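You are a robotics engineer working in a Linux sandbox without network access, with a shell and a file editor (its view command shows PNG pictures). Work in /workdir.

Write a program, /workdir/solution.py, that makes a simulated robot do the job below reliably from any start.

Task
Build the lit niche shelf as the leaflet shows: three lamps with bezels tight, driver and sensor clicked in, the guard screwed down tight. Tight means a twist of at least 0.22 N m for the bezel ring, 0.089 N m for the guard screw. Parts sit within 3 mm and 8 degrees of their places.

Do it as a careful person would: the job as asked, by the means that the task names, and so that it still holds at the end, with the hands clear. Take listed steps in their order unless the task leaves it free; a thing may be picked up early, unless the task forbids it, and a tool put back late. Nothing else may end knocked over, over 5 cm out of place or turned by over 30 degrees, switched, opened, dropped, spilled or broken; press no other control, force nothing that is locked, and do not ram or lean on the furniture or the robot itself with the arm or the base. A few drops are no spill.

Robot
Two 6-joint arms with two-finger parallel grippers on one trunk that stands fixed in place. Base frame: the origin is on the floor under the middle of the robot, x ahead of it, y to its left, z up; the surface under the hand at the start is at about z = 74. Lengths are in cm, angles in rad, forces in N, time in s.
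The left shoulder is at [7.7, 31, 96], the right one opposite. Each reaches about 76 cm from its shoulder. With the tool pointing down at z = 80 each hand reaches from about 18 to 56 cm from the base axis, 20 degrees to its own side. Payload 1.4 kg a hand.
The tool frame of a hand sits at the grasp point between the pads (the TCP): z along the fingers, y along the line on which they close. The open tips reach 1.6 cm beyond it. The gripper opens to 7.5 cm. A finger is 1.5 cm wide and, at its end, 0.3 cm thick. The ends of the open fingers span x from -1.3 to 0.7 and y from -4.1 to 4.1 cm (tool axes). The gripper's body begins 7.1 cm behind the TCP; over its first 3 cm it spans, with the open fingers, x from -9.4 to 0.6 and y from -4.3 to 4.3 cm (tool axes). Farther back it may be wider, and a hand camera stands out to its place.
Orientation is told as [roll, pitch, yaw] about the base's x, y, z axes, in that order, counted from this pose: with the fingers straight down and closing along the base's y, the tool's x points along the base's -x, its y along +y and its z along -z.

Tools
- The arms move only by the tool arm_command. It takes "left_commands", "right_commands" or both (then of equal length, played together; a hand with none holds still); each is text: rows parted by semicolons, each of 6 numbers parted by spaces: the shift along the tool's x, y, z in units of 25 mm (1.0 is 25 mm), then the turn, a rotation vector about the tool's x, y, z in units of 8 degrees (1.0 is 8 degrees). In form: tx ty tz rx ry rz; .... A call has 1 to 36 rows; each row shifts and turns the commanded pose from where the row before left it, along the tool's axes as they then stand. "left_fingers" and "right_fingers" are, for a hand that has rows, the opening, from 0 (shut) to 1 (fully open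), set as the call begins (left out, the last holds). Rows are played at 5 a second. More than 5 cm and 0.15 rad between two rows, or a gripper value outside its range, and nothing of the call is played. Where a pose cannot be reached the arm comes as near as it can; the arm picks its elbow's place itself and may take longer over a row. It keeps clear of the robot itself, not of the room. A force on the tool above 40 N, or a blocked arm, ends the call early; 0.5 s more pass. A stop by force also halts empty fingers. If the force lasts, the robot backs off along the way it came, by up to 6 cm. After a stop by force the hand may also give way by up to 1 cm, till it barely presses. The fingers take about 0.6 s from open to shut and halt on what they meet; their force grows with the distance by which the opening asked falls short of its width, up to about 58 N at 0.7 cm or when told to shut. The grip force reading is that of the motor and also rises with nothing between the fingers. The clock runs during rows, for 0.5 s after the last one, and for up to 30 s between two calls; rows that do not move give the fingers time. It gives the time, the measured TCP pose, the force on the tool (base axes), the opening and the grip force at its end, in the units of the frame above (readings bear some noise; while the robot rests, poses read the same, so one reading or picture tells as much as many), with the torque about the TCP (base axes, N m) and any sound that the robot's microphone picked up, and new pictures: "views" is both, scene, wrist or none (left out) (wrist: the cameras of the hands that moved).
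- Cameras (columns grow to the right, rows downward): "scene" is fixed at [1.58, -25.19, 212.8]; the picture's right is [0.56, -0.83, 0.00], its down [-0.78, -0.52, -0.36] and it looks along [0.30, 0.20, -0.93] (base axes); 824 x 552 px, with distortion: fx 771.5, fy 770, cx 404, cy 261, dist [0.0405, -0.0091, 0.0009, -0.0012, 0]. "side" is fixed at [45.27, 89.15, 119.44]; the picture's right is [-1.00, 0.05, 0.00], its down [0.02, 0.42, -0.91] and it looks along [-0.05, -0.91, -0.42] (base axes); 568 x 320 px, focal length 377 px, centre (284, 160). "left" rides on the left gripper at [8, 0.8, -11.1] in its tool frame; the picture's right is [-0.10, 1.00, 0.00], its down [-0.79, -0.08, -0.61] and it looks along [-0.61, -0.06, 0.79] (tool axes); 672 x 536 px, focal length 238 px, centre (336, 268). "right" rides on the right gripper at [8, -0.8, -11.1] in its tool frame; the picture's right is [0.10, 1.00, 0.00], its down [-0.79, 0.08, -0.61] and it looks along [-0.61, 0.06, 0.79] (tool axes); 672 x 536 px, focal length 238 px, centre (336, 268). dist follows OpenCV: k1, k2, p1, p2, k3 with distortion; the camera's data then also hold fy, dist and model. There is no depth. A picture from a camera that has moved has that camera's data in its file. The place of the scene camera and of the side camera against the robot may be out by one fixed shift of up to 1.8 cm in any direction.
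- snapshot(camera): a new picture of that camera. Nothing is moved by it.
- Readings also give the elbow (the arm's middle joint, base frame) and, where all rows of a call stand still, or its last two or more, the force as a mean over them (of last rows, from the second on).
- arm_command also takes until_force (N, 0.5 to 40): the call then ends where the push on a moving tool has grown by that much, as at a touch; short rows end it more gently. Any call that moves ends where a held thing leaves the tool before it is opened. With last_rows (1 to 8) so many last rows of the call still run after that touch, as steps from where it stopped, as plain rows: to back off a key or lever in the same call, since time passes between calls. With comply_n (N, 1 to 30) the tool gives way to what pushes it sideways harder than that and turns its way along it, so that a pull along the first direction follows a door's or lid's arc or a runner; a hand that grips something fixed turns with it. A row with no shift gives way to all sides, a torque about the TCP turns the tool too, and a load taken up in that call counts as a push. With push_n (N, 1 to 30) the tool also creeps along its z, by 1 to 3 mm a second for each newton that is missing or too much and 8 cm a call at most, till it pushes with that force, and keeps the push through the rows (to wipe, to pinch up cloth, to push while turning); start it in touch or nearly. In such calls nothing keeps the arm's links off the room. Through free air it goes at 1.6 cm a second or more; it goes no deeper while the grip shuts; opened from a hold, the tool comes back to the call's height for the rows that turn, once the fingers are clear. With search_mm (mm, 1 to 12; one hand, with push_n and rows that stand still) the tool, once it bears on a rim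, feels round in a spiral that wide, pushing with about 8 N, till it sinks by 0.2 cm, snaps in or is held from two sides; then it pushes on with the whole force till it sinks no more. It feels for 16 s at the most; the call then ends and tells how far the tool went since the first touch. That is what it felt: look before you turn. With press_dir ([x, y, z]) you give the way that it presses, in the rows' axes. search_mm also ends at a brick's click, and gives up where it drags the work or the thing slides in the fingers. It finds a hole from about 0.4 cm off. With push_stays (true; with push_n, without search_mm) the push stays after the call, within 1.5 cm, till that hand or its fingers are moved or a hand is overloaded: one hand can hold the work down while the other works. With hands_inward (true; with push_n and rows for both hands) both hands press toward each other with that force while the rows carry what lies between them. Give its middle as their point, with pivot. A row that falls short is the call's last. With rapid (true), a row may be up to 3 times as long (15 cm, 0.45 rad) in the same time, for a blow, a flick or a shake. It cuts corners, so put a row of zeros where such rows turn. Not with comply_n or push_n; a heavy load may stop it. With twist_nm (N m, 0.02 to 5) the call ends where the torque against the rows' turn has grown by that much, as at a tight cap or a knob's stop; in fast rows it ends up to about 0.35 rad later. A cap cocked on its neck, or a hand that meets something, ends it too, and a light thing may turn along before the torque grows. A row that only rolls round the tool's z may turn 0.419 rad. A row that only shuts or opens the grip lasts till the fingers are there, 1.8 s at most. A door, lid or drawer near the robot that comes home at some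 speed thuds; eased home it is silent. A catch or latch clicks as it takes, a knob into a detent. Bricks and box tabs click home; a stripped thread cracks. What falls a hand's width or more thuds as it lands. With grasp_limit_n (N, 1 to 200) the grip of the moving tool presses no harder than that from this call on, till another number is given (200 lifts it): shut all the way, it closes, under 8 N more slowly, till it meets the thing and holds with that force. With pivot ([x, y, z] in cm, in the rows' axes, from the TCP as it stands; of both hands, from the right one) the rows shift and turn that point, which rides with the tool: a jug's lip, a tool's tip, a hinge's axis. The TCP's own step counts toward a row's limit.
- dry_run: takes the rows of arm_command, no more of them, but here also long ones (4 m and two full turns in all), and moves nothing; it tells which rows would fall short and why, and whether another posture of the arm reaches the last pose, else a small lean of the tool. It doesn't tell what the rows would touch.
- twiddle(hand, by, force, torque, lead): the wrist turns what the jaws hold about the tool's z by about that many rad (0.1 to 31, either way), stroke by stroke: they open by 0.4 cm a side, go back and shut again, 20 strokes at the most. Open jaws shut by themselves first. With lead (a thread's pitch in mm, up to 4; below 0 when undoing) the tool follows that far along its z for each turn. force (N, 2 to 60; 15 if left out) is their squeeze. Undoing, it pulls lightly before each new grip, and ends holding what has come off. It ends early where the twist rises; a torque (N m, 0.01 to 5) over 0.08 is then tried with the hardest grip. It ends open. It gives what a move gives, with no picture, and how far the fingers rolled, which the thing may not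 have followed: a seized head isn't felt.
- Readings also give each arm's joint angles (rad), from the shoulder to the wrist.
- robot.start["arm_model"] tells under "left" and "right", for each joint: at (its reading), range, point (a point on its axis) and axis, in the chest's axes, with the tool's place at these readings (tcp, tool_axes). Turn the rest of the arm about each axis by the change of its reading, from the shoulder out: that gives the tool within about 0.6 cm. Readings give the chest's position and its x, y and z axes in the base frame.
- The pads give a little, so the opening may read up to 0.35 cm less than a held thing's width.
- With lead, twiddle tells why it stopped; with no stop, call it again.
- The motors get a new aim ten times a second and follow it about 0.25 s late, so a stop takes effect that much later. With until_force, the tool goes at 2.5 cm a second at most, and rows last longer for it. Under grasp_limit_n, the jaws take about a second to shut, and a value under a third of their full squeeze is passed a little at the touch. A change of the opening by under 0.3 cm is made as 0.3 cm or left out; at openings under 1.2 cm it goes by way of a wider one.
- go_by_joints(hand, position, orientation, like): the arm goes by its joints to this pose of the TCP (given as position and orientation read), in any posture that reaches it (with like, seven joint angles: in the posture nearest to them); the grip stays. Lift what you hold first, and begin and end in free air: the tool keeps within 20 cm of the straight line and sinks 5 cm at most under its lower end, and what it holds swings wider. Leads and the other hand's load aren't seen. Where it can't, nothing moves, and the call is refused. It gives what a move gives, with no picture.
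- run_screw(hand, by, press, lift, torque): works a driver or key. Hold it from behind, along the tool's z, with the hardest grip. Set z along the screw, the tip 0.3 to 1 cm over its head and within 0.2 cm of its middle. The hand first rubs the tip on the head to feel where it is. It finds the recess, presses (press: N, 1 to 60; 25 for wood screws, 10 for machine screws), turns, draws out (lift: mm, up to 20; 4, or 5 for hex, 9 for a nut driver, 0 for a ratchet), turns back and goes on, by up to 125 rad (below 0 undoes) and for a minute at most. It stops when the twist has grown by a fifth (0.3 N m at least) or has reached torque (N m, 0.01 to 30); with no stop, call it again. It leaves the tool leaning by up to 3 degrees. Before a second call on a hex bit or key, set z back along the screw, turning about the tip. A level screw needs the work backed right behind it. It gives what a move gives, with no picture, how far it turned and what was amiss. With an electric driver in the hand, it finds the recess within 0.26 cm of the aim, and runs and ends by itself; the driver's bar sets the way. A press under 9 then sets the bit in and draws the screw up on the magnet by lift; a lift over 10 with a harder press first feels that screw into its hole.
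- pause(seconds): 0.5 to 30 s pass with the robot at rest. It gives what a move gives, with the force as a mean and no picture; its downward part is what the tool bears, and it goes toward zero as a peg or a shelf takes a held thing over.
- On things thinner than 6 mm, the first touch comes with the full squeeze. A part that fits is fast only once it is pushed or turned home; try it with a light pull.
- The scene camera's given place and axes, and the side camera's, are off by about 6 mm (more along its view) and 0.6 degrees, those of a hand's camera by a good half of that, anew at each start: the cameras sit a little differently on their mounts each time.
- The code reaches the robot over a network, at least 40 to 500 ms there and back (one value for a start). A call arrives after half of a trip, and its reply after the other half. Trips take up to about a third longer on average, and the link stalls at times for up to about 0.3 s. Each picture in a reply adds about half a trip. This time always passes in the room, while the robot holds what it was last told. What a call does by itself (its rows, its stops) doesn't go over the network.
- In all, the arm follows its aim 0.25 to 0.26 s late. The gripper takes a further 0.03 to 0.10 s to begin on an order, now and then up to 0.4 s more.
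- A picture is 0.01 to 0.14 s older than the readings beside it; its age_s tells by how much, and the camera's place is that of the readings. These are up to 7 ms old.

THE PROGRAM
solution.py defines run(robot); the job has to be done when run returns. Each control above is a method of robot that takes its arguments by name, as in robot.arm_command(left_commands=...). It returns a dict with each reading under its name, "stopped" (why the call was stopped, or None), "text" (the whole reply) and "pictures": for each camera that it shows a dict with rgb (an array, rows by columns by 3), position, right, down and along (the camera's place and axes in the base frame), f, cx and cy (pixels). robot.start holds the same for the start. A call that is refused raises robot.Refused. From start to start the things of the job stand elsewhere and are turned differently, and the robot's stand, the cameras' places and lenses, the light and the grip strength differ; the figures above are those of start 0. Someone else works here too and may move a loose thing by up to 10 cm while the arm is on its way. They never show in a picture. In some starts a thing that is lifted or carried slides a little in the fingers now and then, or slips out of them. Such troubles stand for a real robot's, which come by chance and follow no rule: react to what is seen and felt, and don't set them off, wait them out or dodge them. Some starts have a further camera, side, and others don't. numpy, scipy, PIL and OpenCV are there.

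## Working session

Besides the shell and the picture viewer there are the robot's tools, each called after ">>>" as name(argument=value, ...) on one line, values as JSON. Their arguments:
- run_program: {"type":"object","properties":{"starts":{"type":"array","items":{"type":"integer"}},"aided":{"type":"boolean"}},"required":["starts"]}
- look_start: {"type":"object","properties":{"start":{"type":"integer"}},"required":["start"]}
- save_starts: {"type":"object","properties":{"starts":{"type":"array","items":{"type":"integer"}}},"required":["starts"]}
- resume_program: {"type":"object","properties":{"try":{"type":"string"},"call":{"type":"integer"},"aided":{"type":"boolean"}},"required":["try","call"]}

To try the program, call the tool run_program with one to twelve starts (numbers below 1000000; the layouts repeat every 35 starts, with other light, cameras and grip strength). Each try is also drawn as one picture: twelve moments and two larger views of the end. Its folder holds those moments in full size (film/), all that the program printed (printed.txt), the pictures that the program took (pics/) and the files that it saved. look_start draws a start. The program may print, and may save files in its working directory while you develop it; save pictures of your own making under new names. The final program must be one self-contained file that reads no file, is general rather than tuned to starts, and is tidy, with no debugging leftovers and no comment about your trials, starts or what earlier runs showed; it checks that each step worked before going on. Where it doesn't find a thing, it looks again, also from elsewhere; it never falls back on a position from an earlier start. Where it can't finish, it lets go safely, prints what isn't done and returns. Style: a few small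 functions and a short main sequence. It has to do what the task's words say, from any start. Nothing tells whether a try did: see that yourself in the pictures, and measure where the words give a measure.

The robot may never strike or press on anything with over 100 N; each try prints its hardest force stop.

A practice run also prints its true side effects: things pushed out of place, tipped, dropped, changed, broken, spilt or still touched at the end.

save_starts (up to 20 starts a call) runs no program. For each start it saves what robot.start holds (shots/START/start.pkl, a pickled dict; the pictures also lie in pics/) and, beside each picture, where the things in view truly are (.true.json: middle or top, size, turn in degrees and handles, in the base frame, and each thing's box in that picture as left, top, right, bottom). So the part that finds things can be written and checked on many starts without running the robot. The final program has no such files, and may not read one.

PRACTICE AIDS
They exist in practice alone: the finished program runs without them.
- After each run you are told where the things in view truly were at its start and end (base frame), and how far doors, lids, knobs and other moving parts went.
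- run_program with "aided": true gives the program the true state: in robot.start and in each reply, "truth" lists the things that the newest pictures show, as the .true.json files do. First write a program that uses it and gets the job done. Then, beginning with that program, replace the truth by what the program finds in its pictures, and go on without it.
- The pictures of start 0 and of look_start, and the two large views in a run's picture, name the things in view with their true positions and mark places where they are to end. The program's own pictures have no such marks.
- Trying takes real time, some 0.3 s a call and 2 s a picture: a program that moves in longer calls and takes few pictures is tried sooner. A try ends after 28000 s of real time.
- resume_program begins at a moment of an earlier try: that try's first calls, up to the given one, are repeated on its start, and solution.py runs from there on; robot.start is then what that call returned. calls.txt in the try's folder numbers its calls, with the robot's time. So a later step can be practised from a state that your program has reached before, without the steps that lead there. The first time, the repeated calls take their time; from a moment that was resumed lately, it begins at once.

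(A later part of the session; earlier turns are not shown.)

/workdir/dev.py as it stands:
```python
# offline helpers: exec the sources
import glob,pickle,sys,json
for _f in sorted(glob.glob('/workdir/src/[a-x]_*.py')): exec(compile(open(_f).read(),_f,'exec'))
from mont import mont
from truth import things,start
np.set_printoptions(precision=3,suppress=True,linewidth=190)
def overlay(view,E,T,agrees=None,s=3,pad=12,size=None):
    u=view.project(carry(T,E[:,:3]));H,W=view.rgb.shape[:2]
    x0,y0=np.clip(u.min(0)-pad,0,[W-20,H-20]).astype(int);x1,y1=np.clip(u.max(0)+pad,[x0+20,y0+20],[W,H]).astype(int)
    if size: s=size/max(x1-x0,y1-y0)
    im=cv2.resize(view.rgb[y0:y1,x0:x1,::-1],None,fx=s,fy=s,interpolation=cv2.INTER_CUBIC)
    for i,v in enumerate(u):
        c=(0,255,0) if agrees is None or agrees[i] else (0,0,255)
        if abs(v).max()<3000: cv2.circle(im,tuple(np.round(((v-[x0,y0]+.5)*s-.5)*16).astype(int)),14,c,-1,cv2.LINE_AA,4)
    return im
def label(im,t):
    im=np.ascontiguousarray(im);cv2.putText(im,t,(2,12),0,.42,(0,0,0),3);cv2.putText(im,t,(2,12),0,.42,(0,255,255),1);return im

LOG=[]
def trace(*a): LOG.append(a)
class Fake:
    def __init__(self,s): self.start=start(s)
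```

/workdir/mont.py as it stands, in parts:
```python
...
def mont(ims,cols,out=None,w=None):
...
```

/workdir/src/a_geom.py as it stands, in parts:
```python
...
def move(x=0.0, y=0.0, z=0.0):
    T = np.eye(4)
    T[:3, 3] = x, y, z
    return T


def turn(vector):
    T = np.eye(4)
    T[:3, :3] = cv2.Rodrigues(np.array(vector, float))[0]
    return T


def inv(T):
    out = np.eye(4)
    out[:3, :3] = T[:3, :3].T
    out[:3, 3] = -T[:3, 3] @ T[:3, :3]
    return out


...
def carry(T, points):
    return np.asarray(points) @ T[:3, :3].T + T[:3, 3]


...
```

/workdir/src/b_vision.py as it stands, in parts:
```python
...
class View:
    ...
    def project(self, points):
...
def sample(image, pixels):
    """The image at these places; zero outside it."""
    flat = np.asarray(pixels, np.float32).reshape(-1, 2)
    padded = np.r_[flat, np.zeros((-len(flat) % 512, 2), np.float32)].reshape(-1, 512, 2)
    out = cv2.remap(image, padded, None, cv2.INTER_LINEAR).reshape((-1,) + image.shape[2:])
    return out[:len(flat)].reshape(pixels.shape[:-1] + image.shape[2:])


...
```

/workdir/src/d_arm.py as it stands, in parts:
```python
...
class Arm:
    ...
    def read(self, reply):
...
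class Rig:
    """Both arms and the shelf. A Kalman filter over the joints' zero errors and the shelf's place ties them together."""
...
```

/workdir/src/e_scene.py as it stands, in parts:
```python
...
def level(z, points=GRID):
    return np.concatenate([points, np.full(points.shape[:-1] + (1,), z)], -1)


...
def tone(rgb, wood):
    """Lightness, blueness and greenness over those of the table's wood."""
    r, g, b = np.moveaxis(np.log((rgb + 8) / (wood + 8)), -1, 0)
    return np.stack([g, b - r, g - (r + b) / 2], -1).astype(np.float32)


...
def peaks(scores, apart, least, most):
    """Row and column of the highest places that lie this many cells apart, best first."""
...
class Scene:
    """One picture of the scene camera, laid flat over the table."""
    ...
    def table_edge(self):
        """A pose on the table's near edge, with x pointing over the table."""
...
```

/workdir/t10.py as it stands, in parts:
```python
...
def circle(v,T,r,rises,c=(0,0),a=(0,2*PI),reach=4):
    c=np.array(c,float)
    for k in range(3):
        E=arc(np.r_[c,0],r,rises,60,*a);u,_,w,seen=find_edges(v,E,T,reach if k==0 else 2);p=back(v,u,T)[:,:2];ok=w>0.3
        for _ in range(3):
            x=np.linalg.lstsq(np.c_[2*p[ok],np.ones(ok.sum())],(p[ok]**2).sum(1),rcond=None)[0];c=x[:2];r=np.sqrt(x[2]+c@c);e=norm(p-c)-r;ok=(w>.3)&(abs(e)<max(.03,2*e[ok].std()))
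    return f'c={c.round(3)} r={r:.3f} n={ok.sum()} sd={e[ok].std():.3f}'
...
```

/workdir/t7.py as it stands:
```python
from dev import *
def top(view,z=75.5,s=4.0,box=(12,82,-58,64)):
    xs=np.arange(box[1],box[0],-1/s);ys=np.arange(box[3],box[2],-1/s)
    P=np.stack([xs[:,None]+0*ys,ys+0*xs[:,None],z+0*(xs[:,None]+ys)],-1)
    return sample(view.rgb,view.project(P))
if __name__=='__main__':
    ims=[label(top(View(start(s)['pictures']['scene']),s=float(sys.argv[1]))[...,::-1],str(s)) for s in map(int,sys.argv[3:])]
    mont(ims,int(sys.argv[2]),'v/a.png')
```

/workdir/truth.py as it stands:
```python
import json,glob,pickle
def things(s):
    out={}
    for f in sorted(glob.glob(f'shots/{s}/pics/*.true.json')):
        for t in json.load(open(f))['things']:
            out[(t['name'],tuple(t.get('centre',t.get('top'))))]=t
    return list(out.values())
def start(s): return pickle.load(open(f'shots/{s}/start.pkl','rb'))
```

```bash
cd /workdir; grep -n "put(\|stroke(\|pick(" x[3-8].py | cut -c1-220; python3 - <<'E'
from truth import *
import numpy as np
for n in ('lamp housing','light module','diffuser','bezel ring','touch sensor','plug-in driver','driver guard'):
    ts=[(s,t) for s in range(35) for t in things(s) if t['name']==n]
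    print(n,len(ts),'tilts',sorted(t['tilt'] for s,t in ts if t['tilt']>3))
    r=sorted((round(float(min(np.hypot(t['centre'][0]-6,t['centre'][1]-y) for y in (30,-30)))),s) for s,t in ts);print('   near',r[:4],'far',r[-12:])
E
```

```text
x3.py:4:    held=pick(L,'lamp housing',[26.7,29.7],0,6.5,.75,.65);put(rig,L,held,C@move(z=1.2),1.75,'lamp housing',6)
x3.py:5:    held=pick(L,'light module',[37.1,29.7],0,6,.75);put(rig,L,held,C@move(z=2.2),1.7,'light module',5.5,[(0,0,0)],(5,))
x3.py:6:    held=pick(L,'diffuser',[45.1,38.7],0,6.5,.8);put(rig,L,held,C@move(z=2.4),1.4,'diffuser',6,[(0,0,0)],(5,))
x3.py:8:    held=pick(R,'bezel ring',[26,-17],0,7.5,1.4);held=held@turn(PI/4*Z*0)
x3.py:9:    S=put(rig,R,held,C@move(z=2.6),2.6,'bezel ring',0,[(0,0,0)],(5,))
x3.py:13:        stroke(R,c,1.9,1.9-1.57,10,6.6);t=find(R,'bezel ring',c);say('    ',t['centre'],t['yaw'],t['tilt'],t['foot_top_z'],find(R,'niche shelf',c)['yaw'])
x4.py:10:    held=pick(R,'plug-in driver',[34,-20.8],PI/2,5.5,.7)
x4.py:11:    put(rig,R,held,move(*POCKET)@move(z=1),2.6,'plug-in driver',5.5,[(0,0,0)],(5,10,15,20,25,30,35))
x4.py:12:    held=pick(R,'driver guard',[41.2,-25.5],PI/2,5.8,1.0)
x4.py:13:    put(rig,R,held,move(*POCKET)@move(z=1.3),1.8,'driver guard',5.8,[(0,0,0)],(5,))
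lamp housing 105 tilts [12, 14, 16, 16, 16, 18, 18, 18, 19, 20, 20]
   near [(19, 3), (21, 16), (21, 18), (22, 1)] far [(38, 11), (38, 12), (38, 22), (38, 24), (38, 33), (38, 34), (39, 4), (41, 6), (42, 12), (42, 24), (55, 21), (57, 15)]
light module 105 tilts [4, 5, 7, 7, 18, 18, 18, 18, 18, 18, 18, 18, 18, 18, 18, 18, 18, 18, 18, 18, 18, 18, 18, 18, 19, 19, 20, 22, 31, 31, 31, 31, 35, 45, 45, 47, 48, 49]
   near [(29, 1), (30, 21), (31, 3), (31, 15)] far [(50, 6), (50, 6), (50, 6), (51, 5), (51, 8), (51, 17), (52, 12), (53, 24), (54, 24), (56, 8), (57, 9), (62, 33)]
diffuser 105 tilts [11, 12, 12, 12, 12, 12, 12, 14, 14, 14, 15, 15, 16, 17, 18, 20, 20, 20, 21, 21]
   near [(39, 3), (39, 18), (40, 1), (40, 16)] far [(64, 15), (66, 17), (66, 19), (66, 20), (66, 24), (67, 12), (69, 31), (69, 33), (70, 5), (70, 26), (72, 24), (74, 22)]
bezel ring 105 tilts [9, 10, 11, 11, 11, 12, 13, 15, 15, 15, 16, 16, 16, 16, 16, 17, 17, 17, 18, 19]
   near [(18, 1), (18, 18), (20, 3), (20, 3)] far [(39, 6), (39, 20), (39, 22), (40, 12), (40, 33), (42, 29), (43, 25), (46, 34), (47, 18), (49, 1), (51, 24), (56, 8)]
touch sensor 35 tilts [180, 180, 180, 180, 180]
   near [(19, 1), (20, 13), (23, 29), (28, 8)] far [(44, 6), (44, 12), (44, 19), (44, 23), (45, 11), (45, 17), (46, 3), (48, 0), (49, 22), (50, 33), (52, 20), (54, 34)]
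plug-in driver 35 tilts []
   near [(28, 3), (28, 18), (29, 1), (29, 16)] far [(41, 21), (41, 27), (42, 4), (43, 5), (43, 11), (43, 19), (43, 22), (43, 33), (43, 34), (44, 6), (45, 24), (46, 12)]
driver guard 35 tilts []
   near [(35, 3), (35, 16), (35, 18), (36, 1)] far [(47, 21), (48, 4), (49, 27), (50, 5), (50, 19), (50, 22), (50, 33), (50, 34), (51, 11), (52, 6), (52, 12), (65, 24)]
```

```bash
cd /workdir; cat > t18.py <<'E'
from t7 import *
def specks(sc,z=75.0):
    px=sc.view.project(level(z));t=tone(sample(sc.view.image,px),sc.wood)
    def med(a): return (cv2.medianBlur(np.clip(a*100+128,0,255).astype(np.uint8),13).astype(np.float32)-128)/100
    L=t[...,0]-med(t[...,0]);B=t[...,1]-med(t[...,1])
    s=cv2.GaussianBlur(np.maximum(B,0)+0.25*abs(L)*(B>0.02),(0,0),1.2)
    ring=np.zeros((19,19),np.uint8);cv2.circle(ring,(9,9),7,1,3)
    far=cv2.filter2D(s,-1,ring/ring.sum())
    big=cv2.filter2D((t[...,1]>0.2).astype(np.float32),-1,ring/ring.sum())
    return (s-2*far)*(big<.15)*sc.free*(sample(sc.view.free,px+8)>.9)*(sample(sc.view.free,px-8)>.9)
if __name__=='__main__':
  rows=[]
  for s in map(int,sys.argv[1:]):
    rob=Fake(s);rig=Rig(rob);sc=Scene(rob.start['pictures']['scene'],rig.arms);E=sc.table_edge()
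    m=specks(sc)*(carry(inv(E),level(74))[...,0]>1)*(GRID[...,1]<-8)
    for t in things(s):
        if t['name']!='niche shelf': continue
        m*=gap(move(*t['centre'])@turn(np.radians(t['yaw'])*Z),(15,8.5))>2
    ps=peaks(m,5,0,6);ims=[]
    for at in ps:
        p=GRID[at];im=top(sc.view,75,s=14,box=(p[0]-2.5,p[0]+2.5,p[1]-2.5,p[1]+2.5))[:70,:70,::-1];ims.append(label(im,f'{s}:{m[at]*100:.0f}'))
    rows.append(np.hstack(ims+[np.zeros((70,8,3),np.uint8)]))
  mont(rows,3,'v/a.png')
E
python3 t18.py $(seq 0 35)
```

```text
(no output)
```

View /workdir/v/a.png

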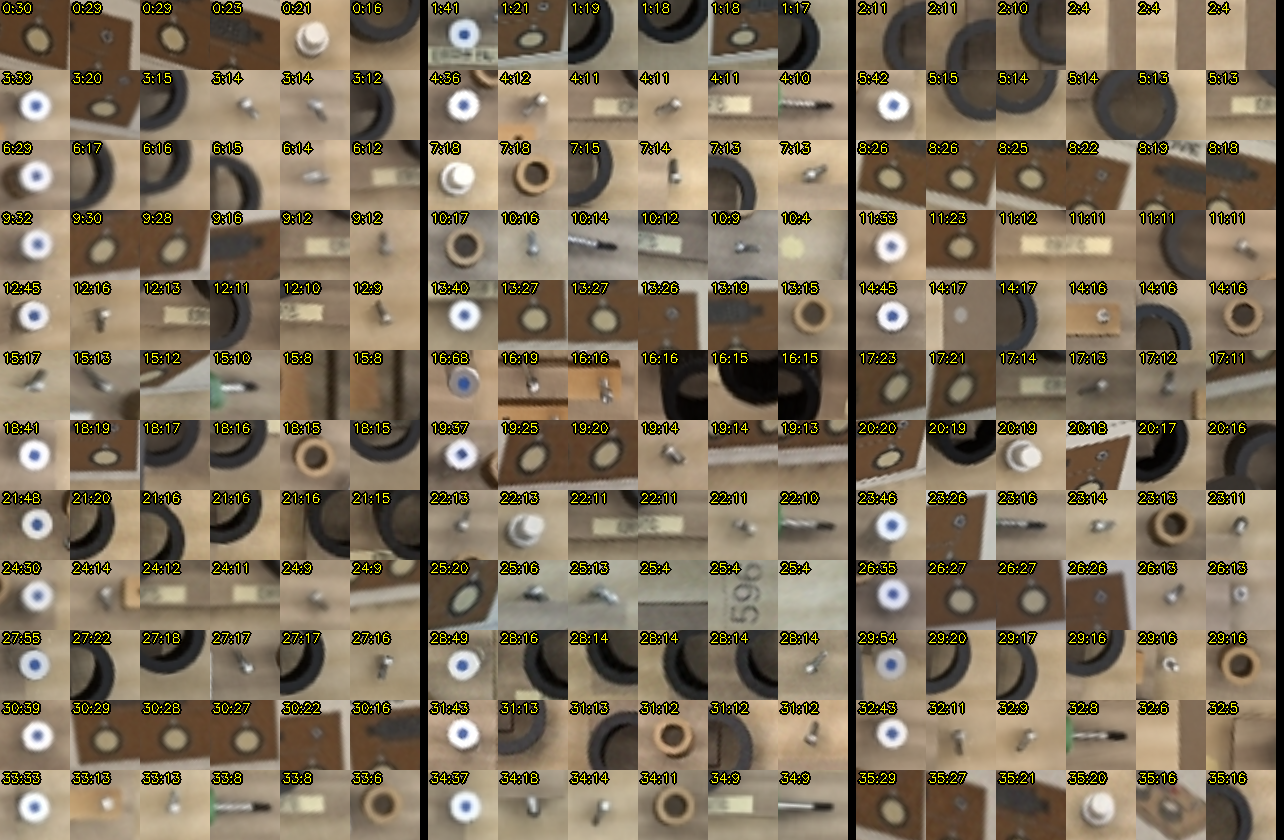

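```bash
cd /workdir; python3 - <<'E'
s=open('t18.py').read()
a=s.index('    def med');b=s.index("if __name__")
s=s[:a]+'''    def med(a): return (cv2.medianBlur(np.clip(a*100+128,0,255).astype(np.uint8),13).astype(np.float32)-128)/100
    L=t[...,0]-med(t[...,0]);B=t[...,1]-np.maximum(med(t[...,1]),-.03)
    s=cv2.GaussianBlur(np.maximum(B,0)+0.25*abs(L)*(B>0.02),(0,0),1.2)
    ring=np.zeros((19,19),np.uint8);cv2.circle(ring,(9,9),6,1,2)
    far=cv2.filter2D(s,-1,ring/ring.sum())
    odd=((t[...,1]>0.2)|(t[...,0]<-.7)).astype(np.uint8)
    big=cv2.dilate(cv2.morphologyEx(odd,cv2.MORPH_OPEN,np.ones((6,6),np.uint8)),np.ones((9,9),np.uint8))
    return (s-3*far)*(big==0)*sc.free*(sample(sc.view.free,px+8)>.9)*(sample(sc.view.free,px-8)>.9)
'''+s[b:]
s=s.replace("peaks(m,5,0,6)","peaks(m,5,-1,5)")
open('t18.py','w').write(s)
E
python3 t18.py $(seq 0 35)
```

```text
(no output)
```

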